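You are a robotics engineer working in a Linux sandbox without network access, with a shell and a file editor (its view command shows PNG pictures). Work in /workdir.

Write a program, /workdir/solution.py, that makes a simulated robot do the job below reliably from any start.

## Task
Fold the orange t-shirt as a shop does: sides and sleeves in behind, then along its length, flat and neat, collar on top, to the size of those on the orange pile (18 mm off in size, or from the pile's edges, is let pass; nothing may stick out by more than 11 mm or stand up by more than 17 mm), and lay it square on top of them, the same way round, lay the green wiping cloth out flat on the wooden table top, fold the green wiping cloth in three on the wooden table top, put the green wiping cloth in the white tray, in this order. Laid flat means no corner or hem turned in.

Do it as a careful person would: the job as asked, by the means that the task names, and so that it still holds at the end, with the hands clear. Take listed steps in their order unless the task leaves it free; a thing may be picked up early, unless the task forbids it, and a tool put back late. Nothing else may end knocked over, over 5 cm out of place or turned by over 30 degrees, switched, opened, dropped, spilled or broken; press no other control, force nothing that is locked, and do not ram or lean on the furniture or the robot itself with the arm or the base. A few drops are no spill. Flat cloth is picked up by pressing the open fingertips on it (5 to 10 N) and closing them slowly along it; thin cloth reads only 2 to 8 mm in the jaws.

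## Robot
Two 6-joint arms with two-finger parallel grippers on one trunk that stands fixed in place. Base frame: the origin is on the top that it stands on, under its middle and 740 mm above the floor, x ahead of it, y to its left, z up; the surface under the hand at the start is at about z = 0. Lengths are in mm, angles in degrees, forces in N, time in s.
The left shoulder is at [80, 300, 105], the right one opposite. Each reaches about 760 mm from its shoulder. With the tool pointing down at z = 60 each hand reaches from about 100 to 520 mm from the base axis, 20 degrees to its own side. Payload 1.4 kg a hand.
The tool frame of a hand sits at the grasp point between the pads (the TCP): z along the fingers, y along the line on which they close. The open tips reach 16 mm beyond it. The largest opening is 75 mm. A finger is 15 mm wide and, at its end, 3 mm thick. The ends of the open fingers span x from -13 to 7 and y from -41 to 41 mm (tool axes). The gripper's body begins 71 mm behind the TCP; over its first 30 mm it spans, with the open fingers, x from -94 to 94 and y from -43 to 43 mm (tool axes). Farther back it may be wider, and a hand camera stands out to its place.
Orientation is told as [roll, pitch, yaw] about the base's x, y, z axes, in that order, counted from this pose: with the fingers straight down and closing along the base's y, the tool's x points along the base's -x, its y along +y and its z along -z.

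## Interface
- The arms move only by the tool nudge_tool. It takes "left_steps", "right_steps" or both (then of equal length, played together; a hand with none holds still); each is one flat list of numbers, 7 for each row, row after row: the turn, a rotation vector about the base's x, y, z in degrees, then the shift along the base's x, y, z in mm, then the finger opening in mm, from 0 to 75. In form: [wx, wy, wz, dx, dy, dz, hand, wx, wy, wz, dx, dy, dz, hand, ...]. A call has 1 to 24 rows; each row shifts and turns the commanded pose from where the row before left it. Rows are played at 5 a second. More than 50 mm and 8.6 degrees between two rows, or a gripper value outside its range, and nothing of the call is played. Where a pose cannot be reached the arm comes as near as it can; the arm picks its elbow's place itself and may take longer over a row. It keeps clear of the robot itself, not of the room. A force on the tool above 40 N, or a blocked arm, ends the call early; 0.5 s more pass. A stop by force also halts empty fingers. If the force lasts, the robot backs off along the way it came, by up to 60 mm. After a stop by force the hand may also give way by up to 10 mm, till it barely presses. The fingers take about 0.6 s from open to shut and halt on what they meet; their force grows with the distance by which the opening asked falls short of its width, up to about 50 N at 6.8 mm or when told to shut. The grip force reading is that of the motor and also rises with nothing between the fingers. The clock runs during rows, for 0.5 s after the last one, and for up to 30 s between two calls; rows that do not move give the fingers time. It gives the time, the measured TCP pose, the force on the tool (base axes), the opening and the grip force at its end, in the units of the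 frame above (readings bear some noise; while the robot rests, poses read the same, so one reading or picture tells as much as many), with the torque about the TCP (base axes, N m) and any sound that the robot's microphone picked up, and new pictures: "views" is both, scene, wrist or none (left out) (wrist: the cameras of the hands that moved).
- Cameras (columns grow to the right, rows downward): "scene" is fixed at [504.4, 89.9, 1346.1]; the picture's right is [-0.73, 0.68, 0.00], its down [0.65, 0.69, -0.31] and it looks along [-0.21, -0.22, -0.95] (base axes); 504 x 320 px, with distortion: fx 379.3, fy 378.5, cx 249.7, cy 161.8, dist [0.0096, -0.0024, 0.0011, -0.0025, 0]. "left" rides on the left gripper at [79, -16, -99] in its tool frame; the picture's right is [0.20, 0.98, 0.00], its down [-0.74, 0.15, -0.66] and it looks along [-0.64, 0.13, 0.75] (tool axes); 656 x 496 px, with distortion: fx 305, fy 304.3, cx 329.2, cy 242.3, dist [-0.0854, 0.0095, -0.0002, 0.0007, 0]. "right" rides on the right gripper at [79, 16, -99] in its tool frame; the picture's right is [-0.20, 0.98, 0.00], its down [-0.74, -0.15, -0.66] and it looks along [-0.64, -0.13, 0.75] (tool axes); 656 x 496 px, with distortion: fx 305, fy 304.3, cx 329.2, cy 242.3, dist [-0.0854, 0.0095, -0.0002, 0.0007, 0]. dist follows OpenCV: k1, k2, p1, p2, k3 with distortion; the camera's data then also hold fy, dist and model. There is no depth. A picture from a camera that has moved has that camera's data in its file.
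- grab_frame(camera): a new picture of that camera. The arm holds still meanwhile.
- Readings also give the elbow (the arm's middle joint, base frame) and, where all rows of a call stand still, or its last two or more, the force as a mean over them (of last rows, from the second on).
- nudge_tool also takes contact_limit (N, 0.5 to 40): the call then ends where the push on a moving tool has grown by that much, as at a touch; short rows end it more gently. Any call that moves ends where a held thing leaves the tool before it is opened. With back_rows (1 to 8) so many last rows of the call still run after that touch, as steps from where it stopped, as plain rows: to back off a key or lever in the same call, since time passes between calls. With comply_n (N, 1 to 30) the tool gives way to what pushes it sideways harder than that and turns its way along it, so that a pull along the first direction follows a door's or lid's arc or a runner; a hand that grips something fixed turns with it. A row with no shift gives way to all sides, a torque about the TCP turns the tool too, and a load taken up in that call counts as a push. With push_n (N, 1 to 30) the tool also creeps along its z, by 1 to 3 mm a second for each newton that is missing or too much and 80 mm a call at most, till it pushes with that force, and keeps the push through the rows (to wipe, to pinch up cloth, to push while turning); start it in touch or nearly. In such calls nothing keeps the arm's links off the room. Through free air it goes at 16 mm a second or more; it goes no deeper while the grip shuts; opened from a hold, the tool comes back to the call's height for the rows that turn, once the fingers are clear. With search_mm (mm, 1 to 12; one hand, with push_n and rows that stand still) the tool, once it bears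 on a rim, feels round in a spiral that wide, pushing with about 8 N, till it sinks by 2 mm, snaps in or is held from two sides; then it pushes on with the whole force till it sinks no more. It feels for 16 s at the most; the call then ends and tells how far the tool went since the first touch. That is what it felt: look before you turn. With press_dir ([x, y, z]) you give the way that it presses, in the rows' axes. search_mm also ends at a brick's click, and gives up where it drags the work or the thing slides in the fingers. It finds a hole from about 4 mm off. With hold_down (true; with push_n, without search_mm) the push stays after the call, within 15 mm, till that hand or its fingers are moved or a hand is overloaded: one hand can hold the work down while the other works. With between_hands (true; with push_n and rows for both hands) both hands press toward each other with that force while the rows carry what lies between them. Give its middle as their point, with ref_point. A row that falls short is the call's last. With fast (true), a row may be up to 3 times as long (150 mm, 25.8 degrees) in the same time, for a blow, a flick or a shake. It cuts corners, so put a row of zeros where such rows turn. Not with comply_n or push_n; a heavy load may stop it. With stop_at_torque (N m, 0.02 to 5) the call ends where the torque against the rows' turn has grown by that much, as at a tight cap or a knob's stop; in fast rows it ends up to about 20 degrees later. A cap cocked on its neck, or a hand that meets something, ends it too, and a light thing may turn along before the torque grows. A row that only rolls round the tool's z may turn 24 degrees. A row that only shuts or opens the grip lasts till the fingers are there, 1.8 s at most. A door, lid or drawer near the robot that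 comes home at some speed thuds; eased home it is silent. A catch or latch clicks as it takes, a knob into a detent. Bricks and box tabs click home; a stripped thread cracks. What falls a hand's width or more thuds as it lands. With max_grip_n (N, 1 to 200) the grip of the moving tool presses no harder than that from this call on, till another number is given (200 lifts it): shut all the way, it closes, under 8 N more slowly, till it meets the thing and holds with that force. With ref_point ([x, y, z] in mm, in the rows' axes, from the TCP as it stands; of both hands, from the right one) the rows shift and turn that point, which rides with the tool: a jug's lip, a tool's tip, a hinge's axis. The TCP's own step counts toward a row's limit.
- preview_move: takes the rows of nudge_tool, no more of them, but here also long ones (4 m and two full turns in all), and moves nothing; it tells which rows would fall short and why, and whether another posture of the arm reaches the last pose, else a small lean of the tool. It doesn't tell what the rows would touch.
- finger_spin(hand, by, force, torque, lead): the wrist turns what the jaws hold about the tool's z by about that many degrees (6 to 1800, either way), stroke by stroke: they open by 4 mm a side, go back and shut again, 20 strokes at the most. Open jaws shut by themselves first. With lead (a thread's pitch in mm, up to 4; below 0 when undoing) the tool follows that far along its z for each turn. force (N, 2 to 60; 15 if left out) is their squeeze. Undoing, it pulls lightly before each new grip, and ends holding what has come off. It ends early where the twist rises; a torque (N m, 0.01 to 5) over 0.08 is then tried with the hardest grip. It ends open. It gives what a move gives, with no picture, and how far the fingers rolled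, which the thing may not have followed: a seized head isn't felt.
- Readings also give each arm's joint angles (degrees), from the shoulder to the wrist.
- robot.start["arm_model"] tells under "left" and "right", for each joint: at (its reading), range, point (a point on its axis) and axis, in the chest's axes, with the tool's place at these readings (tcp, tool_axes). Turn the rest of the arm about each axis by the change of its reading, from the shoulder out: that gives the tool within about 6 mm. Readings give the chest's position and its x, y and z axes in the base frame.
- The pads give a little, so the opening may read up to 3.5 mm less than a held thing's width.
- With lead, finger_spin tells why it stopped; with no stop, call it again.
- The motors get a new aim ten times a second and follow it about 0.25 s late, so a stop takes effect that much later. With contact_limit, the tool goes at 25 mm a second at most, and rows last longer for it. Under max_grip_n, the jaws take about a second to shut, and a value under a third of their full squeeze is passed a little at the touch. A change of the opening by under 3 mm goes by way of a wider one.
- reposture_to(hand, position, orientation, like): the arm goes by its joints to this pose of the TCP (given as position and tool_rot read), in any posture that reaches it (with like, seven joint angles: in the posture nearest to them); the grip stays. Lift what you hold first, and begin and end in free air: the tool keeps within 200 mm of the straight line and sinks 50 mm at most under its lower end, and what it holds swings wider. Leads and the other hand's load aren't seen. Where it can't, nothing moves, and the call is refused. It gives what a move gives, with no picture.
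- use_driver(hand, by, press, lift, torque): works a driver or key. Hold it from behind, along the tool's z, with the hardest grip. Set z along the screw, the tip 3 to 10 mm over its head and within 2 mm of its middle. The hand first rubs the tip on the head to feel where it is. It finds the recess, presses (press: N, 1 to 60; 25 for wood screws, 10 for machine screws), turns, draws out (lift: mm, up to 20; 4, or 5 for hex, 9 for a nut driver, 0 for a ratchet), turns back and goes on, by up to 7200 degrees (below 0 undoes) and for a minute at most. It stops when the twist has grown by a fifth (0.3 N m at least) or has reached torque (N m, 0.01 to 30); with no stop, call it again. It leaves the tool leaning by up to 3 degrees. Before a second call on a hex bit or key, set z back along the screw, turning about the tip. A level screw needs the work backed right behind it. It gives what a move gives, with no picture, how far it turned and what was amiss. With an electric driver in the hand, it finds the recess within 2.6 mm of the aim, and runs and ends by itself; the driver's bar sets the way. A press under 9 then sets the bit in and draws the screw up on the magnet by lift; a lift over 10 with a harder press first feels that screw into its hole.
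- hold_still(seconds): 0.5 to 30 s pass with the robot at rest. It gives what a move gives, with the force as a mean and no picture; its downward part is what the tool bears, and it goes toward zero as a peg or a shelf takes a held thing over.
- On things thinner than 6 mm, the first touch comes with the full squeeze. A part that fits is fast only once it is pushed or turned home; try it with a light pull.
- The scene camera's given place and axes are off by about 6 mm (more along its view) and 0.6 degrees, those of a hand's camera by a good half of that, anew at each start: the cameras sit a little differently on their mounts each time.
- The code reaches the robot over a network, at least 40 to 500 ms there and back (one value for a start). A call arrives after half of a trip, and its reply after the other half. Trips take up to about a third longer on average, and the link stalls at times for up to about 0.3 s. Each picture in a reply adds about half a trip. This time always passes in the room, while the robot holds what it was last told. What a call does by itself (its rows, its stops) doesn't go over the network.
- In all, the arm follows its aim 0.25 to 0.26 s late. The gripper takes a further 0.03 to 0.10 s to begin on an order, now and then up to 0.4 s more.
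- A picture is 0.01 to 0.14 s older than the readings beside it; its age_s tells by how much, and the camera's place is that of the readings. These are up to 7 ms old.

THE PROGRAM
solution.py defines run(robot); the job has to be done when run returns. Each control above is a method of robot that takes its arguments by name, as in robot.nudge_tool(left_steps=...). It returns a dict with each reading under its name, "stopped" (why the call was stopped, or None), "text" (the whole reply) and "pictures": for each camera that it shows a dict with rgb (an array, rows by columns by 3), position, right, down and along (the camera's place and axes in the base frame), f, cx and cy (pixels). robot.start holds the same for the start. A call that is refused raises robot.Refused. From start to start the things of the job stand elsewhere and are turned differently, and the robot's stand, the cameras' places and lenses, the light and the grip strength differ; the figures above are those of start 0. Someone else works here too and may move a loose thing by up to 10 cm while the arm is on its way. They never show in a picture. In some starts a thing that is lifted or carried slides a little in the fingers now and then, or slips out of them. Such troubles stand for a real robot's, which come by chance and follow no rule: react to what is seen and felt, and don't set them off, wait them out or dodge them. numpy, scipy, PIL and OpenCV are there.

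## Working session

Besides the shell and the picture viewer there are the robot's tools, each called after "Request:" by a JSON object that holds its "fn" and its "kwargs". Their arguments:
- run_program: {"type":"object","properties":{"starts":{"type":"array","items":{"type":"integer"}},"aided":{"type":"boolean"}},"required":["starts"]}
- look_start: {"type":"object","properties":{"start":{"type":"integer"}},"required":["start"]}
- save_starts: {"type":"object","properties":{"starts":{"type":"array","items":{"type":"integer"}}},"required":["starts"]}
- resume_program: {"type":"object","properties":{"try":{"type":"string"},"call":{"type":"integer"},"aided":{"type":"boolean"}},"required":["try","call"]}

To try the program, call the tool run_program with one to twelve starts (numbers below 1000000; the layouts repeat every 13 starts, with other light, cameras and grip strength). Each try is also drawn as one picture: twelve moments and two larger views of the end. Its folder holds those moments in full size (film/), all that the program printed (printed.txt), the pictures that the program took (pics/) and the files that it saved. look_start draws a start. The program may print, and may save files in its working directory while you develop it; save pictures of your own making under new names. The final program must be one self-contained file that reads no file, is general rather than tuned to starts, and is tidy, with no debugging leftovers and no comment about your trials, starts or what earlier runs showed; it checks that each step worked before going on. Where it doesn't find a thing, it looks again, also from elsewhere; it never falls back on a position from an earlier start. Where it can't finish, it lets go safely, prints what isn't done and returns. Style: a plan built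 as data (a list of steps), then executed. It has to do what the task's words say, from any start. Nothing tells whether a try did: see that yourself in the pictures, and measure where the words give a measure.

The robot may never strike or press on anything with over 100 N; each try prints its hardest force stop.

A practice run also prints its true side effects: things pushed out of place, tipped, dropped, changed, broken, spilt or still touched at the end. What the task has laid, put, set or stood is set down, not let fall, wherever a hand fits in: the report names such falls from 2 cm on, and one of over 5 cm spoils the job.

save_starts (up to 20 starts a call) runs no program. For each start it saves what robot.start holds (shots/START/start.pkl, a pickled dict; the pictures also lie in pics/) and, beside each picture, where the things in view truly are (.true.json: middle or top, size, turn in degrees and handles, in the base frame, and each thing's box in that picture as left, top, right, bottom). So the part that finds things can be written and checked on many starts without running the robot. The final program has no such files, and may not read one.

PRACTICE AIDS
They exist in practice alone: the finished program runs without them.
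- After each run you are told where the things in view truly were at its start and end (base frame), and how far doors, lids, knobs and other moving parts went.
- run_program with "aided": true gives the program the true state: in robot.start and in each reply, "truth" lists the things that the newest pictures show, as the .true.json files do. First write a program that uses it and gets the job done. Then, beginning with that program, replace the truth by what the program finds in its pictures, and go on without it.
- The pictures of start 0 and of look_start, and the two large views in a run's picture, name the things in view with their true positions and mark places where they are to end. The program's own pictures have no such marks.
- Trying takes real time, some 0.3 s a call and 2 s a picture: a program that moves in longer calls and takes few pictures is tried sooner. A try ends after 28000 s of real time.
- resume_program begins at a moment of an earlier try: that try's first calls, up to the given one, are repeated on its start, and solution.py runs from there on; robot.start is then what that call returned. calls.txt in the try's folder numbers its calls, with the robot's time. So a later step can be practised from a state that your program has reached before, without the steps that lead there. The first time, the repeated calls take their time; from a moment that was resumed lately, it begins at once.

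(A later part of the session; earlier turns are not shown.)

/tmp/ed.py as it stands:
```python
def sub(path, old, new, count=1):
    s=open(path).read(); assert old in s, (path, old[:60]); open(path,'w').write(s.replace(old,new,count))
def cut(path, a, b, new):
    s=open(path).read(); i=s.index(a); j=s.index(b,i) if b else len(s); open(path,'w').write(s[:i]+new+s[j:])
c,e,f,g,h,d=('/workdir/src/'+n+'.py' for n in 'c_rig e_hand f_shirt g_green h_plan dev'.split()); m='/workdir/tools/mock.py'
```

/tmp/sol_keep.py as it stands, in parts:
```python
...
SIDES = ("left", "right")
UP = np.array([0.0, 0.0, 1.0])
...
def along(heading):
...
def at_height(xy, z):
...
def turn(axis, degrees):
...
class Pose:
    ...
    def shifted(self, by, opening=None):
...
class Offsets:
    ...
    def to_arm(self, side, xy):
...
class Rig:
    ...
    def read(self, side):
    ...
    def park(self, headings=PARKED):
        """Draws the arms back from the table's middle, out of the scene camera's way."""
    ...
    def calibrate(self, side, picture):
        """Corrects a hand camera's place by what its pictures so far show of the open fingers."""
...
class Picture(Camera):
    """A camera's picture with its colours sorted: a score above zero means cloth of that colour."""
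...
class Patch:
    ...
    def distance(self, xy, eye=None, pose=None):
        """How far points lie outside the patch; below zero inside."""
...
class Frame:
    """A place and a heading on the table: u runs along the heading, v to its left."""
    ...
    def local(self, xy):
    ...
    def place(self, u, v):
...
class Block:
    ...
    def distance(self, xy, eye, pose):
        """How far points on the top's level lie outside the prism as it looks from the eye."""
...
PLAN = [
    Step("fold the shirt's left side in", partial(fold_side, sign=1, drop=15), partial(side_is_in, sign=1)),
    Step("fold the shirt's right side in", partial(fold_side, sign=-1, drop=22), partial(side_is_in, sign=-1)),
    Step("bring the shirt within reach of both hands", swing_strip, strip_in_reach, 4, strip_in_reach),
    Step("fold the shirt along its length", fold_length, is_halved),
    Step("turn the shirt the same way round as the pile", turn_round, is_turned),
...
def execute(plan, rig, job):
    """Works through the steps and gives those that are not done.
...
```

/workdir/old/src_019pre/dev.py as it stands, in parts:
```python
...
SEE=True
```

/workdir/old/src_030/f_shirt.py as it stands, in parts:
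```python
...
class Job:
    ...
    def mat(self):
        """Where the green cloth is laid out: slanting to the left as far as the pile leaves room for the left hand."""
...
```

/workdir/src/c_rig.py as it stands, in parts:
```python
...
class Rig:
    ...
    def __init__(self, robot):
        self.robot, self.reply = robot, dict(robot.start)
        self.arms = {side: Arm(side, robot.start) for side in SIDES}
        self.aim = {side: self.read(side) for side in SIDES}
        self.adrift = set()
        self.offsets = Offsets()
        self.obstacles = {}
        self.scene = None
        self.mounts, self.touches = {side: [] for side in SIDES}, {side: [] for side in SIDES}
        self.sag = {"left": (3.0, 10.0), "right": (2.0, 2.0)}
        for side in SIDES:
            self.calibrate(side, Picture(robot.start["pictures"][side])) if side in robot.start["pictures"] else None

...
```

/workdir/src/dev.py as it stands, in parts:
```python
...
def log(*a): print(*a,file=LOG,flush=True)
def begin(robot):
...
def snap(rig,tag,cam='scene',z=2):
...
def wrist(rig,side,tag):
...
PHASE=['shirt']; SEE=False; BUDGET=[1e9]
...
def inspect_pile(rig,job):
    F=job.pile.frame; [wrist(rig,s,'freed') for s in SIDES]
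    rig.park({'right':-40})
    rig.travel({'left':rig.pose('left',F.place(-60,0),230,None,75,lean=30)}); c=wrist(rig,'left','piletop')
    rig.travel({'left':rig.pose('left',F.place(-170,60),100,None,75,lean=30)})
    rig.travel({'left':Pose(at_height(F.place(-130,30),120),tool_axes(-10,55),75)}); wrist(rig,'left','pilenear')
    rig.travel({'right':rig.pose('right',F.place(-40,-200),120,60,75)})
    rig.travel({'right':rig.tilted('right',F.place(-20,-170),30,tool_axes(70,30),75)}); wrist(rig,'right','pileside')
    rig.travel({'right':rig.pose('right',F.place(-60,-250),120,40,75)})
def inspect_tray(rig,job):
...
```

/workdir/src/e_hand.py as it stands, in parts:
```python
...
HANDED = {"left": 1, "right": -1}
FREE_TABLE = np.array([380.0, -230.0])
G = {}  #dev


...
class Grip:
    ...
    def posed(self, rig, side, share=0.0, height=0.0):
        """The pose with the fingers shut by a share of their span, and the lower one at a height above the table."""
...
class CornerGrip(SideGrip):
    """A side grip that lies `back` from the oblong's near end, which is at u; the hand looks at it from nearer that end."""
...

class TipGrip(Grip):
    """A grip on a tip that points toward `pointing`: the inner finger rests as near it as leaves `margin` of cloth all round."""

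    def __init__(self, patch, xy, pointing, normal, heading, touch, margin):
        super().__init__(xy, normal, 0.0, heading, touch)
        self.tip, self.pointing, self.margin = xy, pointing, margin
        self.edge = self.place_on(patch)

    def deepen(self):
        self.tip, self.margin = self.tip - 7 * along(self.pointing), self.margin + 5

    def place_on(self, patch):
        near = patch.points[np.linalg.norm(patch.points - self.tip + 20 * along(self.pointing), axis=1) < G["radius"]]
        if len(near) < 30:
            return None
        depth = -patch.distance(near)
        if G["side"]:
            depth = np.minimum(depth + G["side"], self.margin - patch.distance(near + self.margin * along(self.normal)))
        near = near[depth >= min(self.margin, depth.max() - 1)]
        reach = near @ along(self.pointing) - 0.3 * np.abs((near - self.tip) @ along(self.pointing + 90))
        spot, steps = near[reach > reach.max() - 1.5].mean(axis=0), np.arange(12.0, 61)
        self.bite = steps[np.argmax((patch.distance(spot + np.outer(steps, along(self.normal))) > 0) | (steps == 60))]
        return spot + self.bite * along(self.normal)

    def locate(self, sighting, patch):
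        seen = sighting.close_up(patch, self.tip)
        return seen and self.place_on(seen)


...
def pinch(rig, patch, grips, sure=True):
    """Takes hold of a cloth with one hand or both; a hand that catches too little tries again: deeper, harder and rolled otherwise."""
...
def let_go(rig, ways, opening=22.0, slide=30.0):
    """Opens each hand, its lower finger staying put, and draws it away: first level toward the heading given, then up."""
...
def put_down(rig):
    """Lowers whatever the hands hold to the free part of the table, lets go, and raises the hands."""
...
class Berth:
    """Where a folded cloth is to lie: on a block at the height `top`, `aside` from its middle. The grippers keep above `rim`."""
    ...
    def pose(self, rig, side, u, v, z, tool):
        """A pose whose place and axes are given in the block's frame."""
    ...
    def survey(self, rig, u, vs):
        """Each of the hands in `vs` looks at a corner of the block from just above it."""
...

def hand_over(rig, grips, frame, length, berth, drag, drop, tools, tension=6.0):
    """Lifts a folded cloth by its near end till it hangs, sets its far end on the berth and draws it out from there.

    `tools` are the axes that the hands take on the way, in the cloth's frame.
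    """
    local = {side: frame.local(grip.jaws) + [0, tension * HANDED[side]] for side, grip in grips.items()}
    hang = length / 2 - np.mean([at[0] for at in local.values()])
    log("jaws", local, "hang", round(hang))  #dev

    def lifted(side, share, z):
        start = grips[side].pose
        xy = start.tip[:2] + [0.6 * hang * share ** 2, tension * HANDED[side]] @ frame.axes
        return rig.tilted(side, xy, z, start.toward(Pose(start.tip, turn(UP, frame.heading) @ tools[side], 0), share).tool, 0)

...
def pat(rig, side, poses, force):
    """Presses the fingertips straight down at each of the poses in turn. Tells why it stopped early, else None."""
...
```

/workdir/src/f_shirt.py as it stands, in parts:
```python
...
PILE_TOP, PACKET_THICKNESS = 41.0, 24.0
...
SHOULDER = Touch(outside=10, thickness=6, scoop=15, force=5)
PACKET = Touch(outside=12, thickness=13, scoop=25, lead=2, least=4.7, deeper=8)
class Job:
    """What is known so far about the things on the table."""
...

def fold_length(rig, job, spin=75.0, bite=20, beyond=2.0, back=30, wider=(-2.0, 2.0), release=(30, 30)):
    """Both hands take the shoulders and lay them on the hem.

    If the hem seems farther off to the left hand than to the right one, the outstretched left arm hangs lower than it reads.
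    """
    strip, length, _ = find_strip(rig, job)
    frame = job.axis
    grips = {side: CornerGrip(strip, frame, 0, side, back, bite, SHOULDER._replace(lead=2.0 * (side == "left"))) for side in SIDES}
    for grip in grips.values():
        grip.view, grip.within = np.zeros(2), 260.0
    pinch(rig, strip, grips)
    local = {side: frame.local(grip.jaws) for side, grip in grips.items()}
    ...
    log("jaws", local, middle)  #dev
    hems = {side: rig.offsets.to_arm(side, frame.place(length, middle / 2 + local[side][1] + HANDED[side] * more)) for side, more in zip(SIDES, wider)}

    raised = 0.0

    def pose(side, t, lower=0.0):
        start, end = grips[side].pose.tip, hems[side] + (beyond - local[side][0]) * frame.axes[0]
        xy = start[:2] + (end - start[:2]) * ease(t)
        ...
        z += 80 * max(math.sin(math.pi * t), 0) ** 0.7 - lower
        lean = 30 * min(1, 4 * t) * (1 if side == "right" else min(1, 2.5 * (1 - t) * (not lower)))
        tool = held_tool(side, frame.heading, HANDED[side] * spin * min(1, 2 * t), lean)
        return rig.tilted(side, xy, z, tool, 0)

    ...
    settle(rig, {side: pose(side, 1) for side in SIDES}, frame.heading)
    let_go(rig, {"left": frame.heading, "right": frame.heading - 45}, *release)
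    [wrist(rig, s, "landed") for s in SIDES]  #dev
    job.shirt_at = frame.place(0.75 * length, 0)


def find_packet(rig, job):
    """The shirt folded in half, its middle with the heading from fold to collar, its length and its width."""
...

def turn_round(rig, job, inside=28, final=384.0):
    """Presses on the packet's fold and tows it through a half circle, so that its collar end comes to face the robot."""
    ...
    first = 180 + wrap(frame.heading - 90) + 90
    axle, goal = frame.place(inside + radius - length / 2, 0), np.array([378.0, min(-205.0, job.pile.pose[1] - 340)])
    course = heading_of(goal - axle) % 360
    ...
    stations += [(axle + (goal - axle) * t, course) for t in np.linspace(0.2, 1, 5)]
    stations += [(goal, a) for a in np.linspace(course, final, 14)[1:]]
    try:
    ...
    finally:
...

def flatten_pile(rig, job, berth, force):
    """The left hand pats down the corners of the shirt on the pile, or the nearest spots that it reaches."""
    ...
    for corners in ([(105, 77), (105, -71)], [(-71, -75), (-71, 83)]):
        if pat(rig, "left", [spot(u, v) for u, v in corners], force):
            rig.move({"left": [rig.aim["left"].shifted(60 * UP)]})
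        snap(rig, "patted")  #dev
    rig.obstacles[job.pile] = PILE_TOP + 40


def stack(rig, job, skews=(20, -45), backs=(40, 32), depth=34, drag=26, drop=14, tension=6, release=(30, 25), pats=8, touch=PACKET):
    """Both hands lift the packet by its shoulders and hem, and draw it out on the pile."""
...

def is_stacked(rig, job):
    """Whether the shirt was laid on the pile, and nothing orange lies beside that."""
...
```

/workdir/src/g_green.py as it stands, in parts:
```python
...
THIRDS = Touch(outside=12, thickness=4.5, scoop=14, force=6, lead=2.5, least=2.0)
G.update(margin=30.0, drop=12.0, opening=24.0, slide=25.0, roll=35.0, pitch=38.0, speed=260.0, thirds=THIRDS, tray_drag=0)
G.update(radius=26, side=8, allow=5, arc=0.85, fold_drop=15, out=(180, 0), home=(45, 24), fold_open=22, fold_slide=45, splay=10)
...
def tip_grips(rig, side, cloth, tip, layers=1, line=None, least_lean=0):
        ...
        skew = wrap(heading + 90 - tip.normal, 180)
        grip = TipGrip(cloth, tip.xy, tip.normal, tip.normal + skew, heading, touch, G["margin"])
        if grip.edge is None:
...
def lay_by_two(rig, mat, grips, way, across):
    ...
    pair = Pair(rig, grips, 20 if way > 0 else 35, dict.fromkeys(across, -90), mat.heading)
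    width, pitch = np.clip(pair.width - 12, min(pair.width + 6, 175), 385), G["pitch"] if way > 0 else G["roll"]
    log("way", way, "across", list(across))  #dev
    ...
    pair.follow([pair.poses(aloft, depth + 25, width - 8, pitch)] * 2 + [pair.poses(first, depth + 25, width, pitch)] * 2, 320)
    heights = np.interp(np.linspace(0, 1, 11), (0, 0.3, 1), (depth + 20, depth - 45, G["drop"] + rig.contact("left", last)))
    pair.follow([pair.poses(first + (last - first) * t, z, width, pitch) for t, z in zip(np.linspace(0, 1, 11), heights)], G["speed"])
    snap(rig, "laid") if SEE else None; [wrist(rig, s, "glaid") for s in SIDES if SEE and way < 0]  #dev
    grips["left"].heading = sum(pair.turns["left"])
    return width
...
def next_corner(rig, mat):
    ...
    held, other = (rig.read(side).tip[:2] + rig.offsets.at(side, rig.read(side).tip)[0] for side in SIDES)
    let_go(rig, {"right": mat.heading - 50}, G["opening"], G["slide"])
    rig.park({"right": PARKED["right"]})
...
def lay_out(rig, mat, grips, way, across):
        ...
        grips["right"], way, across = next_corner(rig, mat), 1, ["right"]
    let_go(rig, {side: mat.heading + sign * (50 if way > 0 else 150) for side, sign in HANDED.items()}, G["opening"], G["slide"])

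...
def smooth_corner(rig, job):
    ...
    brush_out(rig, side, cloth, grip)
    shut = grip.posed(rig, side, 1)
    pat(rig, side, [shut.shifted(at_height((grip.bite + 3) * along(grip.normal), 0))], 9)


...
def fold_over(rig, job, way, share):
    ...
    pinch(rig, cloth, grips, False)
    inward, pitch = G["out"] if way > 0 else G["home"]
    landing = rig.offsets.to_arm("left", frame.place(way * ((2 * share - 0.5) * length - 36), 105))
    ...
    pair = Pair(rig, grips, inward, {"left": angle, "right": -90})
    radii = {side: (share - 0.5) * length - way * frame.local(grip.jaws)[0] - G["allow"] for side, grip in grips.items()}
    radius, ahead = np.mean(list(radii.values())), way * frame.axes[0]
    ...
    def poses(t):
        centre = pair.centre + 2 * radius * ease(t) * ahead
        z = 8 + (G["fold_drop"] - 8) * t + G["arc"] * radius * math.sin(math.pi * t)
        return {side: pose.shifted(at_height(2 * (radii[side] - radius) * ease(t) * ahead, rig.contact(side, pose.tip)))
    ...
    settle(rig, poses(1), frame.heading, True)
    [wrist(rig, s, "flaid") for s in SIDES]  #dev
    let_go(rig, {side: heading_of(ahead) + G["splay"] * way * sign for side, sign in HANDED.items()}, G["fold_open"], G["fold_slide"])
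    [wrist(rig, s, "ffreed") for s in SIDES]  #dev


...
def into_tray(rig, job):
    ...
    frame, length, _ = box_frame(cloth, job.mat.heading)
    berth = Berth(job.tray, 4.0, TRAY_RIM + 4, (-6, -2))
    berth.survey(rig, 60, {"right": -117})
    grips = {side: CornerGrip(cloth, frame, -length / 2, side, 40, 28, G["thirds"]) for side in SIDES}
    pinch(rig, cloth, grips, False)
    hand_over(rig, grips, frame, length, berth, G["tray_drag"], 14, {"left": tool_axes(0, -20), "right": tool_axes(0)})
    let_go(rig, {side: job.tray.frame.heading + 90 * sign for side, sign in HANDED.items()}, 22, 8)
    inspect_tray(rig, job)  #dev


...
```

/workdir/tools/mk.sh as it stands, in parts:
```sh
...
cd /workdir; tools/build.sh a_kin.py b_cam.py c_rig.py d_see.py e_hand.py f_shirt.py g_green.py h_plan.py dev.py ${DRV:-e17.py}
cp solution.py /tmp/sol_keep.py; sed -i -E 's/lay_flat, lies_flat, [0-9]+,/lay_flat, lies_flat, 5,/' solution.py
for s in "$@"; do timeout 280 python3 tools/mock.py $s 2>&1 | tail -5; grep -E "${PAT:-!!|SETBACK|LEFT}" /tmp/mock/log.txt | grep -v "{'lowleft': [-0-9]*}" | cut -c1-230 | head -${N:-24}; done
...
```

```bash
cd /workdir; cat > /tmp/clean1.py <<'EOF'
exec(open('/tmp/ed.py').read())
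import re
# ---- e_hand
sub(e,'G = {}  #dev\n','')
sub(e,'axis=1) < G["radius"]]','axis=1) < 26]')
sub(e,'''        depth = -patch.distance(near)
        if G["side"]:
            depth = np.minimum(depth + G["side"], self.margin - patch.distance(near + self.margin * along(self.normal)))
''','''        depth = np.minimum(8 - patch.distance(near), self.margin - patch.distance(near + self.margin * along(self.normal)))
''')
s=open(e).read()
s=re.sub(r'; \[wrist\([^\n]*\]  #dev','  #dev',s)
s=''.join(l for l in s.splitlines(True) if not l.strip().startswith('snap('))
open(e,'w').write(s)
sub(e,'''def hand_over(rig, grips, frame, length, berth, drag, drop, tools, tension=6.0):
    """Lifts a folded cloth by its near end till it hangs, sets its far end on the berth and draws it out from there.

    `tools` are the axes that the hands take on the way, in the cloth's frame.
    """
''','''def hand_over(rig, grips, frame, length, berth, drag, tools):
    """Lifts a folded cloth by its near end till it hangs, sets its far end on the berth and draws it out from there.

    The far end is set down `drag` beyond its place. `tools` are the axes that the hands take on the way, in the cloth's frame.
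    """
    tension, drop = 6.0, 14.0
''')
# ---- f_shirt
sub(f,'''def fold_length(rig, job, spin=75.0, bite=20, beyond=2.0, back=30, wider=(-2.0, 2.0), release=(30, 30)):''','def fold_length(rig, job):')
sub(f,'''CornerGrip(strip, frame, 0, side, back, bite, SHOULDER._replace(lead=2.0 * (side == "left")))''','''CornerGrip(strip, frame, 0, side, 30, 20, SHOULDER._replace(lead=2.0 * (side == "left")))''')
sub(f,'''    hems = {side: rig.offsets.to_arm(side, frame.place(length, middle / 2 + local[side][1] + HANDED[side] * more)) for side, more in zip(SIDES, wider)}

    raised = 0.0
''','''    hems = {side: rig.offsets.to_arm(side, frame.place(length, middle / 2 + local[side][1] - 2)) for side in SIDES}
    raised = 0.0
''')
sub(f,'(beyond - local[side][0])','(2 - local[side][0])')
sub(f,'HANDED[side] * spin * min(1, 2 * t), lean)','HANDED[side] * 75 * min(1, 2 * t), lean)')
sub(f,'"right": frame.heading - 45}, *release)','"right": frame.heading - 45}, 30, 30)')
sub(f,'''    [wrist(rig, s, "landed") for s in SIDES]  #dev\n''','')
sub(f,'def turn_round(rig, job, inside=28, final=384.0):','def turn_round(rig, job):')
sub(f,'frame.place(inside + radius - length / 2, 0)','frame.place(28 + radius - length / 2, 0)')
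sub(f,'np.linspace(course, final, 14)','np.linspace(course, 384, 14)')
sub(f,'def flatten_pile(rig, job, berth, force):','def flatten_pile(rig, job, berth):')
sub(f,'for u, v in corners], force):','for u, v in corners], 8):')
sub(f,'''        snap(rig, "patted")  #dev\n''','')
cut(f,'def stack(rig, job, skews','def is_stacked','''def stack(rig, job):
    """Both hands lift the packet by its shoulders and hem, and draw it out on the pile. They bite deeper into a wide packet."""
    def grip_on(side, skew, back, share):
        depth = 34 + share * np.clip(width - 210, 0, 12)
        return CornerGrip(packet, frame, -length / 2, side, back, min(depth / math.cos(math.radians(skew)), 62), PACKET, skew)

    packet, frame, length, width = find_packet(rig, job)
    frame = Frame(frame.origin, frame.heading + 180)
    berth = Berth(job.pile, PILE_TOP, PILE_TOP + PACKET_THICKNESS / 2, (-20, -4))
    berth.survey(rig, -81, {"left": 100, "right": -75})
    grips = {"left": grip_on("left", 20, 40, 0.35), "right": grip_on("right", -45, 32, 0.7)}
    pinch(rig, packet, grips, False)
    hand_over(rig, grips, frame, length, berth, 26, {side: turn(UP, -frame.heading) @ grip.pose.tool for side, grip in grips.items()})
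    let_go(rig, {side: grip.normal - frame.heading + job.pile.frame.heading for side, grip in grips.items()}, 30, 25)
    job.stacked, rig.obstacles[job.pile] = True, PILE_TOP + 40
    rig.park({"right": -40})
    flatten_pile(rig, job, berth)


''')
# ---- g_green
cut(g,'G.update(margin','\n\nclass Tip','')
sub(g,'heading, touch, G["margin"])','heading, touch, 30.0)')
sub(g,'G["pitch"] if way > 0 else G["roll"]','38 if way > 0 else 35')
sub(g,'G["drop"] + rig.contact','12 + rig.contact')
sub(g,'heights)], G["speed"])','heights)], 260)')
sub(g,'''    snap(rig, "laid") if SEE else None; [wrist(rig, s, "glaid") for s in SIDES if SEE and way < 0]  #dev\n''','')
sub(g,'{"right": mat.heading - 50}, G["opening"], G["slide"])','{"right": mat.heading - 50}, 24, 25)')
sub(g,'HANDED.items()}, G["opening"], G["slide"])','HANDED.items()}, 24, 25)')
sub(g,'''    shut = grip.posed(rig, side, 1)
    pat(rig, side, [shut.shifted(at_height((grip.bite + 3) * along(grip.normal), 0))], 9)
''','')
sub(g,'G["out"] if way > 0 else G["home"]','(180, 0) if way > 0 else (45, 24)')
sub(g,'- G["allow"] for side','- 5 for side')
sub(g,'z = 8 + (G["fold_drop"] - 8) * t + G["arc"] * radius','z = 8 + 7 * t + 0.85 * radius')
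sub(g,'''    [wrist(rig, s, "flaid") for s in SIDES]  #dev\n''','')
sub(g,'''    [wrist(rig, s, "ffreed") for s in SIDES]  #dev\n''','')
sub(g,'G["splay"] * way * sign for side, sign in HANDED.items()}, G["fold_open"], G["fold_slide"])','10 * way * sign for side, sign in HANDED.items()}, 22, 45)')
sub(g,'(-6, -2))','(-9, -2))')
sub(g,'40, 28, G["thirds"])','40, 28, THIRDS)')
sub(g,'berth, G["tray_drag"], 14, {','berth, 0, {')
sub(g,'''    inspect_tray(rig, job)  #dev\n''','')
# ---- c_rig
sub(c,' if side in robot.start["pictures"] else None','')
sub(c,'''            self.calibrate(side, Picture(robot.start["pictures"][side]))''','''            if side not in robot.start["pictures"]: continue  #dev
            self.calibrate(side, Picture(robot.start["pictures"][side]))''')
EOF
python3 /tmp/clean1.py; grep -n 'G\[\|SEE\|snap(\|wrist(' src/[a-h]_*.py; grep -n "#dev" src/[a-h]_*.py | wc -l
cat > src/e18.py <<'EOF'


def run(robot):
    rig=begin(robot); job=Job(); BUDGET[0]=2900
    left=execute(PLAN[:6],rig,job); log('LEFT',[s.aim for s in left],'wall',round(time.time()-rig.robot.t0))
    if left: put_down(rig); return
    PHASE[0]='green'; log('ROUND',0)
    try:
        left=execute(PLAN[6:],rig,job); log('LEFT',[s.aim for s in left],'wall',round(time.time()-rig.robot.t0)); put_down(rig); rig.park()
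        BUDGET[0]=1e9
        if not left and os.getcwd()!='/tmp/mock': inspect_tray(rig,job); inspect_pile(rig,job); rig.park()
    except TimeUp: log('TIMEUP')
EOF
sed -i "s/F=job.pile.frame; \[wrist(rig,s,'freed') for s in SIDES\]/F=job.pile.frame/" src/dev.py
sed -i "s|sed -i -E 's/lay_flat, lies_flat, \[0-9\]+,/lay_flat, lies_flat, 5,/'|sed -i -E 's/corner_slack=18\\\\), 20,/corner_slack=18), 5,/'|" tools/mk.sh; cat tools/mk.sh
DRV=e18.py PAT='!!|SETBACK|LEFT' tools/mk.sh 0 3 8
```

```text
45
#!/bin/bash
# mk.sh starts... : build, then mock
cd /workdir; tools/build.sh a_kin.py b_cam.py c_rig.py d_see.py e_hand.py f_shirt.py g_green.py h_plan.py dev.py ${DRV:-e17.py}
cp solution.py /tmp/sol_keep.py; sed -i -E 's/corner_slack=18\), 20,/corner_slack=18), 5,/' solution.py
for s in "$@"; do timeout 280 python3 tools/mock.py $s 2>&1 | tail -5; grep -E "${PAT:-!!|SETBACK|LEFT}" /tmp/mock/log.txt | grep -v "{'lowleft': [-0-9]*}" | cut -c1-230 | head -${N:-24}; done
cp /tmp/sol_keep.py solution.py
built
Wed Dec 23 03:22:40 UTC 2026
clock 313.40000000000015 cpu 14.924271781
LEFT [] wall 7
LEFT [] wall 13
clock 313.90000000000003 cpu 16.460029821
LEFT [] wall 8
   !! {'raised': [641.0, -149.0, 50.0]}
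LEFT [] wall 16
clock 314.5 cpu 16.368537951
LEFT [] wall 8
   !! {'gap': 116, 'at': [[238.0, -172.0, -19.0], [276.0, -371.0, -4.0], [0.06, -0.18, -0.98]]}
   !! {'gap': 114, 'at': [[243.0, -167.0, -25.0], [281.0, -371.0, -5.0], [0.07, -0.17, -0.98]]}
LEFT [] wall 16
```

Request:
{"fn": "save_starts", "kwargs": {"starts": [40,41,43,44,45,47,49,50,55,59]}}

```text
shots/40: start.pkl, pics/000_scene.true.json, pics/000_right.true.json, pics/000_left.true.json
shots/41: start.pkl, pics/000_scene.true.json, pics/000_right.true.json, pics/000_left.true.json
shots/43: start.pkl, pics/000_scene.true.json, pics/000_right.true.json, pics/000_left.true.json
shots/44: start.pkl, pics/000_scene.true.json, pics/000_right.true.json, pics/000_left.true.json
shots/45: start.pkl, pics/000_scene.true.json, pics/000_right.true.json, pics/000_left.true.json
shots/47: start.pkl, pics/000_scene.true.json, pics/000_right.true.json, pics/000_left.true.json
shots/49: start.pkl, pics/000_scene.true.json, pics/000_right.true.json, pics/000_left.true.json
shots/50: start.pkl, pics/000_scene.true.json, pics/000_right.true.json, pics/000_left.true.json
shots/55: start.pkl, pics/000_scene.true.json, pics/000_right.true.json, pics/000_left.true.json
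shots/59: start.pkl, pics/000_scene.true.json, pics/000_right.true.json, pics/000_left.true.json
```

Request:
{"fn": "run_program", "kwargs": {"starts": [38,39,40,41,55,43,44,45,59,47,49,50], "aided": true}}

```text
start 38: the program ran to its end; ended at 772 s after 461 calls; force stops 0; side effects: none; picture: runs/037_start38/film.png
truly, at the start (base frame, mm): orange t-shirt middle [423.0, -234.0, 2.0], its own corners (two of the hem, then the upper outer ends) [[685.0, -55.0, 2.0], [680.0, -420.0, 3.0], [292.0, -507.0, 3.0], [300.0, 42.0, 3.0]], the middle of its top edge [199.0, -231.0, 2.0], 100% lying open; green wiping cloth middle [190.0, -632.0, 21.0], its own corners [[202.0, -729.0, 6.0], [130.0, -676.0, 1.0], [81.0, -585.0, 1.0], [255.0, -700.0, 1.0]], 23% lying open; wooden table top top [340.0, -159.0, 0.0], turned 90.0 degrees; wiper tray top [290.0, 226.0, 4.0], turned 90.0 degrees; white tray middle [290.0, 226.0, 13.0], turned 90.0 degrees; folded orange t-shirt middle [547.0, 225.0, 31.0], turned 93.0 degrees; folded orange t-shirt middle [547.0, 232.0, 10.0], turned 91.0 degrees
truly, at the end (base frame, mm): orange t-shirt middle [556.0, 236.0, 54.0], its own corners (two of the hem, then the upper outer ends) [[451.0, 153.0, 46.0], [437.0, 299.0, 47.0], [575.0, 213.0, 46.0], [550.0, 271.0, 54.0]], the middle of its top edge [439.0, 225.0, 50.0], 27% lying open; green wiping cloth middle [301.0, 221.0, 11.0], its own corners [[339.0, 92.0, 14.0], [334.0, 339.0, 8.0], [254.0, 329.0, 36.0], [258.0, 95.0, 27.0]], 33% lying open; wooden table top top [340.0, -159.0, 0.0], turned 90.0 degrees; wiper tray top [290.0, 226.0, 4.0], turned 90.0 degrees; white tray middle [290.0, 226.0, 13.0], turned 90.0 degrees; folded orange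 t-shirt middle [547.0, 225.0, 31.0], turned 93.0 degrees; folded orange t-shirt middle [547.0, 232.0, 10.0], turned 91.0 degrees

start 39: the program ran to its end; ended at 895 s after 474 calls; force stops 0; side effects: wiper is still touched; picture: runs/037_start39/film.png
truly, at the start (base frame, mm): orange t-shirt middle [423.0, -229.0, 2.0], its own corners (two of the hem, then the upper outer ends) [[686.0, -51.0, 2.0], [679.0, -416.0, 3.0], [291.0, -501.0, 3.0], [301.0, 48.0, 3.0]], the middle of its top edge [199.0, -225.0, 2.0], 100% lying open; green wiping cloth middle [230.0, -614.0, 20.0], its own corners [[243.0, -724.0, 3.0], [199.0, -675.0, 1.0], [108.0, -598.0, 4.0], [307.0, -653.0, 1.0]], 28% lying open; wooden table top top [340.0, -159.0, 0.0], turned 90.0 degrees; wiper tray top [265.0, 266.0, 4.0], turned 76.0 degrees; white tray middle [265.0, 266.0, 13.0], turned 76.0 degrees; folded orange t-shirt middle [554.0, 129.0, 31.0], turned 83.0 degrees; folded orange t-shirt middle [557.0, 143.0, 10.0], turned 80.0 degrees
truly, at the end (base frame, mm): orange t-shirt middle [571.0, 131.0, 54.0], its own corners (two of the hem, then the upper outer ends) [[451.0, 78.0, 44.0], [462.0, 219.0, 48.0], [579.0, 127.0, 46.0], [581.0, 155.0, 60.0]], the middle of its top edge [457.0, 122.0, 50.0], 27% lying open; green wiping cloth middle [263.0, 249.0, 14.0], its own corners [[213.0, 172.0, 49.0], [301.0, 337.0, 31.0], [309.0, 366.0, 12.0], [249.0, 155.0, 39.0]], 26% lying open; wooden table top top [340.0, -159.0, 0.0], turned 90.0 degrees; wiper tray top [265.0, 266.0, 4.0], turned 76.0 degrees; white tray middle [265.0, 266.0, 13.0], turned 76.0 degrees; folded orange t-shirt middle [554.0, 129.0, 31.0], turned 83.0 degrees; folded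 orange t-shirt middle [557.0, 143.0, 10.0], turned 80.0 degrees
Setback in the step 'lay the green cloth out': the green cloth is twisted
Setback in the step 'fold the green cloth's near third in': left hand out of reach, approached as far as the arm can: row 7 (row 7: joint 4 at its end (1 is at the shoulder); short by 13.0 mm and 2.0 degrees)

start 40: the program ran to its end; ended at 405 s after 215 calls; force stops 0; side effects: none; picture: runs/037_start40/film.png
truly, at the start (base frame, mm): orange t-shirt middle [441.0, -249.0, 2.0], its own corners (two of the hem, then the upper outer ends) [[701.0, -67.0, 2.0], [701.0, -431.0, 3.0], [314.0, -524.0, 3.0], [314.0, 26.0, 3.0]], the middle of its top edge [217.0, -249.0, 2.0], 100% lying open; green wiping cloth middle [142.0, -624.0, 16.0], its own corners [[146.0, -738.0, 1.0], [97.0, -679.0, 1.0], [15.0, -573.0, 1.0], [222.0, -669.0, 1.0]], 29% lying open; wooden table top top [340.0, -159.0, 0.0], turned 90.0 degrees; wiper tray top [258.0, 216.0, 4.0], turned -89.0 degrees; white tray middle [258.0, 216.0, 13.0], turned -89.0 degrees; folded orange t-shirt middle [523.0, 164.0, 31.0], turned 100.0 degrees; folded orange t-shirt middle [520.0, 165.0, 10.0], turned 97.0 degrees
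truly, at the end (base frame, mm): orange t-shirt middle [531.0, 163.0, 54.0], its own corners (two of the hem, then the upper outer ends) [[432.0, 75.0, 48.0], [414.0, 202.0, 48.0], [553.0, 187.0, 46.0], [510.0, 199.0, 63.0]], the middle of its top edge [412.0, 131.0, 47.0], 28% lying open; green wiping cloth middle [252.0, 223.0, 9.0], its own corners [[199.0, 329.0, 29.0], [212.0, 96.0, 22.0], [307.0, 102.0, 7.0], [287.0, 352.0, 13.0]], 32% lying open; wooden table top top [340.0, -159.0, 0.0], turned 90.0 degrees; wiper tray top [258.0, 216.0, 4.0], turned -89.0 degrees; white tray middle [258.0, 216.0, 13.0], turned -89.0 degrees; folded orange t-shirt middle [523.0, 164.0, 31.0], turned 100.0 degrees; folded orange t-shirt middle [520.0, 165.0, 10.0], turned 97.0 degrees

start 41: the program ran to its end; ended at 778 s after 484 calls; force stops 1, the hardest at 40 N; side effects: wiper is still touched; picture: runs/037_start41/film.png
truly, at the start (base frame, mm): orange t-shirt middle [441.0, -249.0, 2.0], its own corners (two of the hem, then the upper outer ends) [[701.0, -67.0, 2.0], [701.0, -431.0, 3.0], [314.0, -524.0, 3.0], [314.0, 26.0, 3.0]], the middle of its top edge [217.0, -249.0, 2.0], 100% lying open; green wiping cloth middle [171.0, -631.0, 16.0], its own corners [[224.0, -726.0, 1.0], [159.0, -712.0, 1.0], [66.0, -648.0, 1.0], [236.0, -661.0, 3.0]], 27% lying open; wooden table top top [340.0, -159.0, 0.0], turned 90.0 degrees; wiper tray top [258.0, 222.0, 4.0], turned 109.0 degrees; white tray middle [258.0, 222.0, 13.0], turned 109.0 degrees; folded orange t-shirt middle [573.0, 213.0, 31.0], turned 93.0 degrees; folded orange t-shirt middle [573.0, 219.0, 10.0], turned 91.0 degrees
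truly, at the end (base frame, mm): orange t-shirt middle [585.0, 213.0, 54.0], its own corners (two of the hem, then the upper outer ends) [[475.0, 138.0, 48.0], [462.0, 283.0, 50.0], [604.0, 238.0, 46.0], [581.0, 233.0, 61.0]], the middle of its top edge [470.0, 193.0, 48.0], 28% lying open; green wiping cloth middle [283.0, -277.0, 319.0], its own corners [[225.0, -181.0, 350.0], [270.0, -317.0, 388.0], [355.0, -272.0, 136.0], [330.0, -346.0, 279.0]], 14% lying open; wooden table top top [340.0, -159.0, 0.0], turned 90.0 degrees; wiper tray top [258.0, 222.0, 4.0], turned 109.0 degrees
Setback in the step 'lay the green cloth out': stopped in row 1 (right hand): the held thing left the tool; the commanded pose is now the measured one
Setback in the step 'lay the green cloth out': stopped in row 9 (left hand): the arm was blocked; the commanded pose is now the measured one

start 55: the program ran to its end; ended at 702 s after 423 calls; force stops 0; side effects: none; picture: runs/037_start55/film.png
truly, at the start (base frame, mm): orange t-shirt middle [391.0, -249.0, 2.0], its own corners (two of the hem, then the upper outer ends) [[651.0, -67.0, 2.0], [651.0, -431.0, 3.0], [264.0, -524.0, 3.0], [264.0, 26.0, 3.0]], the middle of its top edge [167.0, -249.0, 2.0], 100% lying open; green wiping cloth middle [98.0, -620.0, 20.0], its own corners [[127.0, -715.0, 5.0], [67.0, -678.0, 1.0], [-25.0, -602.0, 4.0], [180.0, -660.0, 1.0]], 23% lying open; wooden table top top [290.0, -159.0, 0.0], turned 90.0 degrees; wiper tray top [240.0, 226.0, 4.0], turned 90.0 degrees; white tray middle [240.0, 226.0, 13.0], turned 90.0 degrees; folded orange t-shirt middle [515.0, 91.0, 31.0], turned 91.0 degrees; folded orange t-shirt middle [518.0, 99.0, 10.0], turned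 89.0 degrees
truly, at the end (base frame, mm): orange t-shirt middle [524.0, 96.0, 54.0], its own corners (two of the hem, then the upper outer ends) [[417.0, 27.0, 46.0], [406.0, 162.0, 48.0], [555.0, 107.0, 46.0], [523.0, 121.0, 53.0]], the middle of its top edge [410.0, 98.0, 49.0], 28% lying open; green wiping cloth middle [251.0, 217.0, 10.0], its own corners [[233.0, 107.0, 30.0], [245.0, 320.0, 21.0], [236.0, 334.0, 8.0], [263.0, 91.0, 9.0]], 29% lying open; wooden table top top [290.0, -159.0, 0.0], turned 90.0 degrees; wiper tray top [240.0, 226.0, 4.0], turned 90.0 degrees; white tray middle [240.0, 226.0, 13.0], turned 90.0 degrees; folded orange t-shirt middle [515.0, 91.0, 31.0], turned 91.0 degrees; folded orange t-shirt middle [518.0, 99.0, 10.0], turned 89.0 degrees
Setback in the step 'lay the green cloth out': the green cloth is twisted

start 43: the program ran to its end; ended at 818 s after 448 calls; force stops 0; side effects: wiper is still touched; picture: runs/037_start43/film.png
truly, at the start (base frame, mm): orange t-shirt middle [441.0, -249.0, 2.0], its own corners (two of the hem, then the upper outer ends) [[701.0, -67.0, 2.0], [701.0, -431.0, 3.0], [314.0, -524.0, 3.0], [314.0, 26.0, 3.0]], the middle of its top edge [217.0, -249.0, 2.0], 100% lying open; green wiping cloth middle [200.0, -637.0, 19.0], its own corners [[201.0, -751.0, 8.0], [160.0, -697.0, 1.0], [101.0, -624.0, 1.0], [304.0, -678.0, 1.0]], 27% lying open; wooden table top top [340.0, -159.0, 0.0], turned 90.0 degrees; wiper tray top [267.0, 240.0, 4.0], turned -77.0 degrees; white tray middle [267.0, 240.0, 13.0], turned -77.0 degrees; folded orange t-shirt middle [566.0, 133.0, 31.0], turned 94.0 degrees; folded orange t-shirt middle [566.0, 139.0, 10.0],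 turned 91.0 degrees
truly, at the end (base frame, mm): orange t-shirt middle [565.0, 138.0, 54.0], its own corners (two of the hem, then the upper outer ends) [[481.0, 71.0, 44.0], [453.0, 215.0, 47.0], [559.0, 109.0, 47.0], [545.0, 170.0, 53.0]], the middle of its top edge [445.0, 124.0, 39.0], 28% lying open; green wiping cloth middle [504.0, -218.0, 15.0], its own corners [[304.0, -115.0, 4.0], [352.0, -349.0, 1.0], [653.0, -306.0, 61.0], [623.0, -93.0, 72.0]], 86% lying open; wooden table top top [340.0, -159.0, 0.0], turned 90.0 degrees; wiper tray top [267.0, 240.0, 4.0], turned -77.0 degrees
Setback in the step 'lay the green cloth out': stopped in row 2 (right hand): the held thing left the tool; the commanded pose is now the measured one
Setback in the step 'lay the green cloth out': stopped in row 12 (right hand): the held thing left the tool; the commanded pose is now the measured one

start 44: the program ran to its end; ended at 408 s after 238 calls; force stops 0; side effects: none; picture: runs/037_start44/film.png
truly, at the start (base frame, mm): orange t-shirt middle [441.0, -249.0, 2.0], its own corners (two of the hem, then the upper outer ends) [[701.0, -67.0, 2.0], [701.0, -431.0, 3.0], [314.0, -524.0, 3.0], [314.0, 26.0, 3.0]], the middle of its top edge [217.0, -249.0, 2.0], 100% lying open; green wiping cloth middle [137.0, -631.0, 19.0], its own corners [[176.0, -738.0, 6.0], [123.0, -707.0, 1.0], [35.0, -634.0, 1.0], [247.0, -623.0, 1.0]], 27% lying open; wooden table top top [340.0, -159.0, 0.0], turned 90.0 degrees; wiper tray top [290.0, 226.0, 4.0], turned 90.0 degrees; white tray middle [290.0, 226.0, 13.0], turned 90.0 degrees; folded orange t-shirt middle [556.0, 151.0, 31.0], turned 104.0 degrees; folded orange t-shirt middle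 [554.0, 153.0, 10.0], turned 101.0 degrees
truly, at the end (base frame, mm): orange t-shirt middle [565.0, 153.0, 54.0], its own corners (two of the hem, then the upper outer ends) [[468.0, 67.0, 48.0], [440.0, 213.0, 49.0], [579.0, 154.0, 47.0], [571.0, 156.0, 63.0]], the middle of its top edge [454.0, 125.0, 49.0], 28% lying open; green wiping cloth middle [289.0, 230.0, 11.0], its own corners [[317.0, 100.0, 15.0], [264.0, 326.0, 8.0], [217.0, 345.0, 29.0], [248.0, 111.0, 21.0]], 31% lying open; wooden table top top [340.0, -159.0, 0.0], turned 90.0 degrees; wiper tray top [290.0, 226.0, 4.0], turned 90.0 degrees; white tray middle [290.0, 226.0, 13.0], turned 90.0 degrees; folded orange t-shirt middle [556.0, 151.0, 31.0], turned 104.0 degrees; folded orange t-shirt middle [554.0, 153.0, 10.0], turned 101.0 degrees

start 45: the program ran to its end; ended at 741 s after 482 calls; force stops 1, the hardest at 40 N; side effects: wiper is still touched; picture: runs/037_start45/film.png
truly, at the start (base frame, mm): orange t-shirt middle [441.0, -249.0, 2.0], its own corners (two of the hem, then the upper outer ends) [[701.0, -67.0, 2.0], [701.0, -431.0, 3.0], [314.0, -524.0, 3.0], [314.0, 26.0, 3.0]], the middle of its top edge [217.0, -249.0, 2.0], 100% lying open; green wiping cloth middle [216.0, -639.0, 17.0], its own corners [[221.0, -756.0, 8.0], [186.0, -708.0, 1.0], [104.0, -635.0, 1.0], [313.0, -668.0, 2.0]], 30% lying open; wooden table top top [340.0, -159.0, 0.0], turned 90.0 degrees; wiper tray top [251.0, 267.0, 4.0], turned -92.0 degrees; white tray middle [251.0, 267.0, 13.0], turned -92.0 degrees; folded orange t-shirt middle [524.0, 190.0, 31.0], turned 86.0 degrees; folded orange t-shirt middle [526.0, 201.0, 10.0], turned 84.0 degrees
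truly, at the end (base frame, mm): orange t-shirt middle [543.0, 199.0, 54.0], its own corners (two of the hem, then the upper outer ends) [[421.0, 135.0, 49.0], [428.0, 274.0, 48.0], [557.0, 181.0, 46.0], [534.0, 232.0, 51.0]], the middle of its top edge [433.0, 190.0, 48.0], 28% lying open; green wiping cloth middle [314.0, -367.0, 10.0], its own corners [[323.0, -260.0, 19.0], [319.0, -178.0, 1.0], [243.0, -341.0, 19.0], [290.0, -557.0, 33.0]], 46% lying open; wooden table top top [340.0, -159.0, 0.0], turned 90.0 degrees; wiper tray top [251.0, 267.0, 4.0], turned -92.0 degrees; folded orange t-shirt middle [524.0, 190.0, 31.0], turned 86.0 degrees; folded orange t-shirt middle [526.0, 201.0, 10.0], turned 84.0 degrees
Setback in the step 'lay the green cloth out': the green cloth is twisted
Setback in the step 'lay the green cloth out': left hand out of reach, approached as far as the arm can: row 4 (row 4: the arm can't take that pose from this posture; short by 36.0 mm and 11.0 degrees)

start 59: the program ran to its end; ended at 752 s after 426 calls; force stops 0; side effects: none; picture: runs/037_start59/film.png
truly, at the start (base frame, mm): orange t-shirt middle [441.0, -249.0, 2.0], its own corners (two of the hem, then the upper outer ends) [[701.0, -67.0, 2.0], [701.0, -431.0, 3.0], [314.0, -524.0, 3.0], [314.0, 26.0, 3.0]], the middle of its top edge [217.0, -249.0, 2.0], 100% lying open; green wiping cloth middle [178.0, -642.0, 19.0], its own corners [[216.0, -750.0, 1.0], [147.0, -708.0, 1.0], [57.0, -626.0, 1.0], [262.0, -684.0, 1.0]], 28% lying open; wooden table top top [340.0, -159.0, 0.0], turned 90.0 degrees; wiper tray top [290.0, 226.0, 4.0], turned 90.0 degrees; white tray middle [290.0, 226.0, 13.0], turned 90.0 degrees; folded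 orange t-shirt middle [574.0, 187.0, 31.0], turned 94.0 degrees; folded orange t-shirt middle [573.0, 193.0, 10.0], turned 91.0 degrees
truly, at the end (base frame, mm): orange t-shirt middle [582.0, 180.0, 55.0], its own corners (two of the hem, then the upper outer ends) [[471.0, 108.0, 46.0], [466.0, 246.0, 48.0], [584.0, 163.0, 46.0], [608.0, 198.0, 51.0]], the middle of its top edge [469.0, 165.0, 44.0], 26% lying open; green wiping cloth middle [262.0, 216.0, 10.0], its own corners [[216.0, 310.0, 23.0], [218.0, 128.0, 36.0], [291.0, 85.0, 5.0], [302.0, 336.0, 10.0]], 33% lying open; wooden table top top [340.0, -159.0, 0.0], turned 90.0 degrees; wiper tray top [290.0, 226.0, 4.0], turned 90.0 degrees; white tray middle [290.0, 226.0, 13.0], turned 90.0 degrees; folded orange t-shirt middle [574.0, 187.0, 31.0], turned 94.0 degrees; folded orange t-shirt middle [573.0, 193.0, 10.0], turned 91.0 degrees
Setback in the step 'lay the green cloth out': the left hand cannot reach the green cloth's tail

start 47: the program ran to its end; ended at 466 s after 289 calls; force stops 0; side effects: none; picture: runs/037_start47/film.png
truly, at the start (base frame, mm): orange t-shirt middle [401.0, -233.0, 2.0], its own corners (two of the hem, then the upper outer ends) [[662.0, -52.0, 2.0], [659.0, -417.0, 3.0], [272.0, -506.0, 3.0], [276.0, 42.0, 3.0]], the middle of its top edge [177.0, -231.0, 2.0], 100% lying open; green wiping cloth middle [136.0, -647.0, 18.0], its own corners [[155.0, -756.0, 9.0], [110.0, -717.0, 1.0], [3.0, -608.0, 6.0], [206.0, -686.0, 6.0]], 27% lying open; wooden table top top [290.0, -159.0, 0.0], turned 90.0 degrees; wiper tray top [240.0, 226.0, 4.0], turned 90.0 degrees; folded orange t-shirt middle [500.0, 212.0, 31.0], turned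 91.0 degrees; folded orange t-shirt middle [502.0, 220.0, 10.0], turned 89.0 degrees; white tray middle [240.0, 226.0, 13.0], turned 90.0 degrees
truly, at the end (base frame, mm): orange t-shirt middle [506.0, 212.0, 54.0], its own corners (two of the hem, then the upper outer ends) [[398.0, 144.0, 43.0], [395.0, 285.0, 48.0], [522.0, 205.0, 46.0], [492.0, 260.0, 62.0]], the middle of its top edge [386.0, 204.0, 43.0], 27% lying open; green wiping cloth middle [258.0, 220.0, 11.0], its own corners [[282.0, 356.0, 21.0], [301.0, 115.0, 20.0], [182.0, 108.0, 13.0], [246.0, 315.0, 21.0]], 29% lying open; wooden table top top [290.0, -159.0, 0.0], turned 90.0 degrees; wiper tray top [240.0, 226.0, 4.0], turned 90.0 degrees; white tray middle [240.0, 226.0, 13.0], turned 90.0 degrees; folded orange t-shirt middle [500.0, 212.0, 31.0], turned 91.0 degrees; folded orange t-shirt middle [502.0, 220.0, 10.0], turned 89.0 degrees

start 49: the program ran to its end; ended at 663 s after 404 calls; force stops 0; side effects: none; picture: runs/037_start49/film.png
truly, at the start (base frame, mm): orange t-shirt middle [441.0, -249.0, 2.0], its own corners (two of the hem, then the upper outer ends) [[701.0, -67.0, 2.0], [701.0, -431.0, 3.0], [314.0, -524.0, 3.0], [314.0, 26.0, 3.0]], the middle of its top edge [217.0, -249.0, 2.0], 100% lying open; green wiping cloth middle [175.0, -628.0, 16.0], its own corners [[197.0, -733.0, 1.0], [140.0, -693.0, 1.0], [45.0, -611.0, 1.0], [254.0, -658.0, 1.0]], 30% lying open; wooden table top top [340.0, -159.0, 0.0], turned 90.0 degrees; wiper tray top [290.0, 226.0, 4.0], turned 90.0 degrees; white tray middle [290.0, 226.0, 13.0], turned 90.0 degrees; folded orange t-shirt middle [552.0, 226.0, 31.0], turned 97.0 degrees; folded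 orange t-shirt middle [550.0, 230.0, 10.0], turned 94.0 degrees
truly, at the end (base frame, mm): orange t-shirt middle [557.0, 228.0, 55.0], its own corners (two of the hem, then the upper outer ends) [[465.0, 150.0, 47.0], [436.0, 282.0, 48.0], [562.0, 249.0, 46.0], [556.0, 241.0, 65.0]], the middle of its top edge [446.0, 207.0, 49.0], 28% lying open; green wiping cloth middle [294.0, 226.0, 10.0], its own corners [[253.0, 348.0, 31.0], [241.0, 107.0, 16.0], [343.0, 94.0, 12.0], [337.0, 338.0, 6.0]], 33% lying open; wooden table top top [340.0, -159.0, 0.0], turned 90.0 degrees; wiper tray top [290.0, 226.0, 4.0], turned 90.0 degrees; white tray middle [290.0, 226.0, 13.0], turned 90.0 degrees; folded orange t-shirt middle [552.0, 226.0, 31.0], turned 97.0 degrees; folded orange t-shirt middle [550.0, 230.0, 10.0], turned 94.0 degrees

start 50: the program ran to its end; ended at 395 s after 217 calls; force stops 0; side effects: none; picture: runs/037_start50/film.png
truly, at the start (base frame, mm): orange t-shirt middle [441.0, -249.0, 2.0], its own corners (two of the hem, then the upper outer ends) [[701.0, -67.0, 2.0], [701.0, -431.0, 3.0], [314.0, -524.0, 3.0], [314.0, 26.0, 3.0]], the middle of its top edge [217.0, -249.0, 2.0], 100% lying open; green wiping cloth middle [232.0, -627.0, 16.0], its own corners [[232.0, -738.0, 1.0], [195.0, -689.0, 1.0], [113.0, -564.0, 1.0], [323.0, -657.0, 4.0]], 30% lying open; wooden table top top [340.0, -159.0, 0.0], turned 90.0 degrees; wiper tray top [290.0, 226.0, 4.0], turned 90.0 degrees; white tray middle [290.0, 226.0, 13.0], turned 90.0 degrees; folded orange t-shirt middle [548.0, 145.0, 31.0], turned 94.0 degrees; folded orange t-shirt middle [547.0, 151.0, 10.0], turned 92.0 degrees
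truly, at the end (base frame, mm): orange t-shirt middle [555.0, 146.0, 54.0], its own corners (two of the hem, then the upper outer ends) [[447.0, 71.0, 49.0], [432.0, 215.0, 49.0], [593.0, 152.0, 46.0], [549.0, 181.0, 59.0]], the middle of its top edge [438.0, 146.0, 49.0], 27% lying open; green wiping cloth middle [298.0, 230.0, 8.0], its own corners [[236.0, 348.0, 19.0], [264.0, 103.0, 21.0], [343.0, 100.0, 9.0], [332.0, 343.0, 14.0]], 35% lying open; wooden table top top [340.0, -159.0, 0.0], turned 90.0 degrees; white tray middle [290.0, 226.0, 13.0], turned 90.0 degrees; folded orange t-shirt middle [548.0, 145.0, 31.0], turned 94.0 degrees; folded orange t-shirt middle [547.0, 151.0, 10.0], turned 92.0 degrees
```

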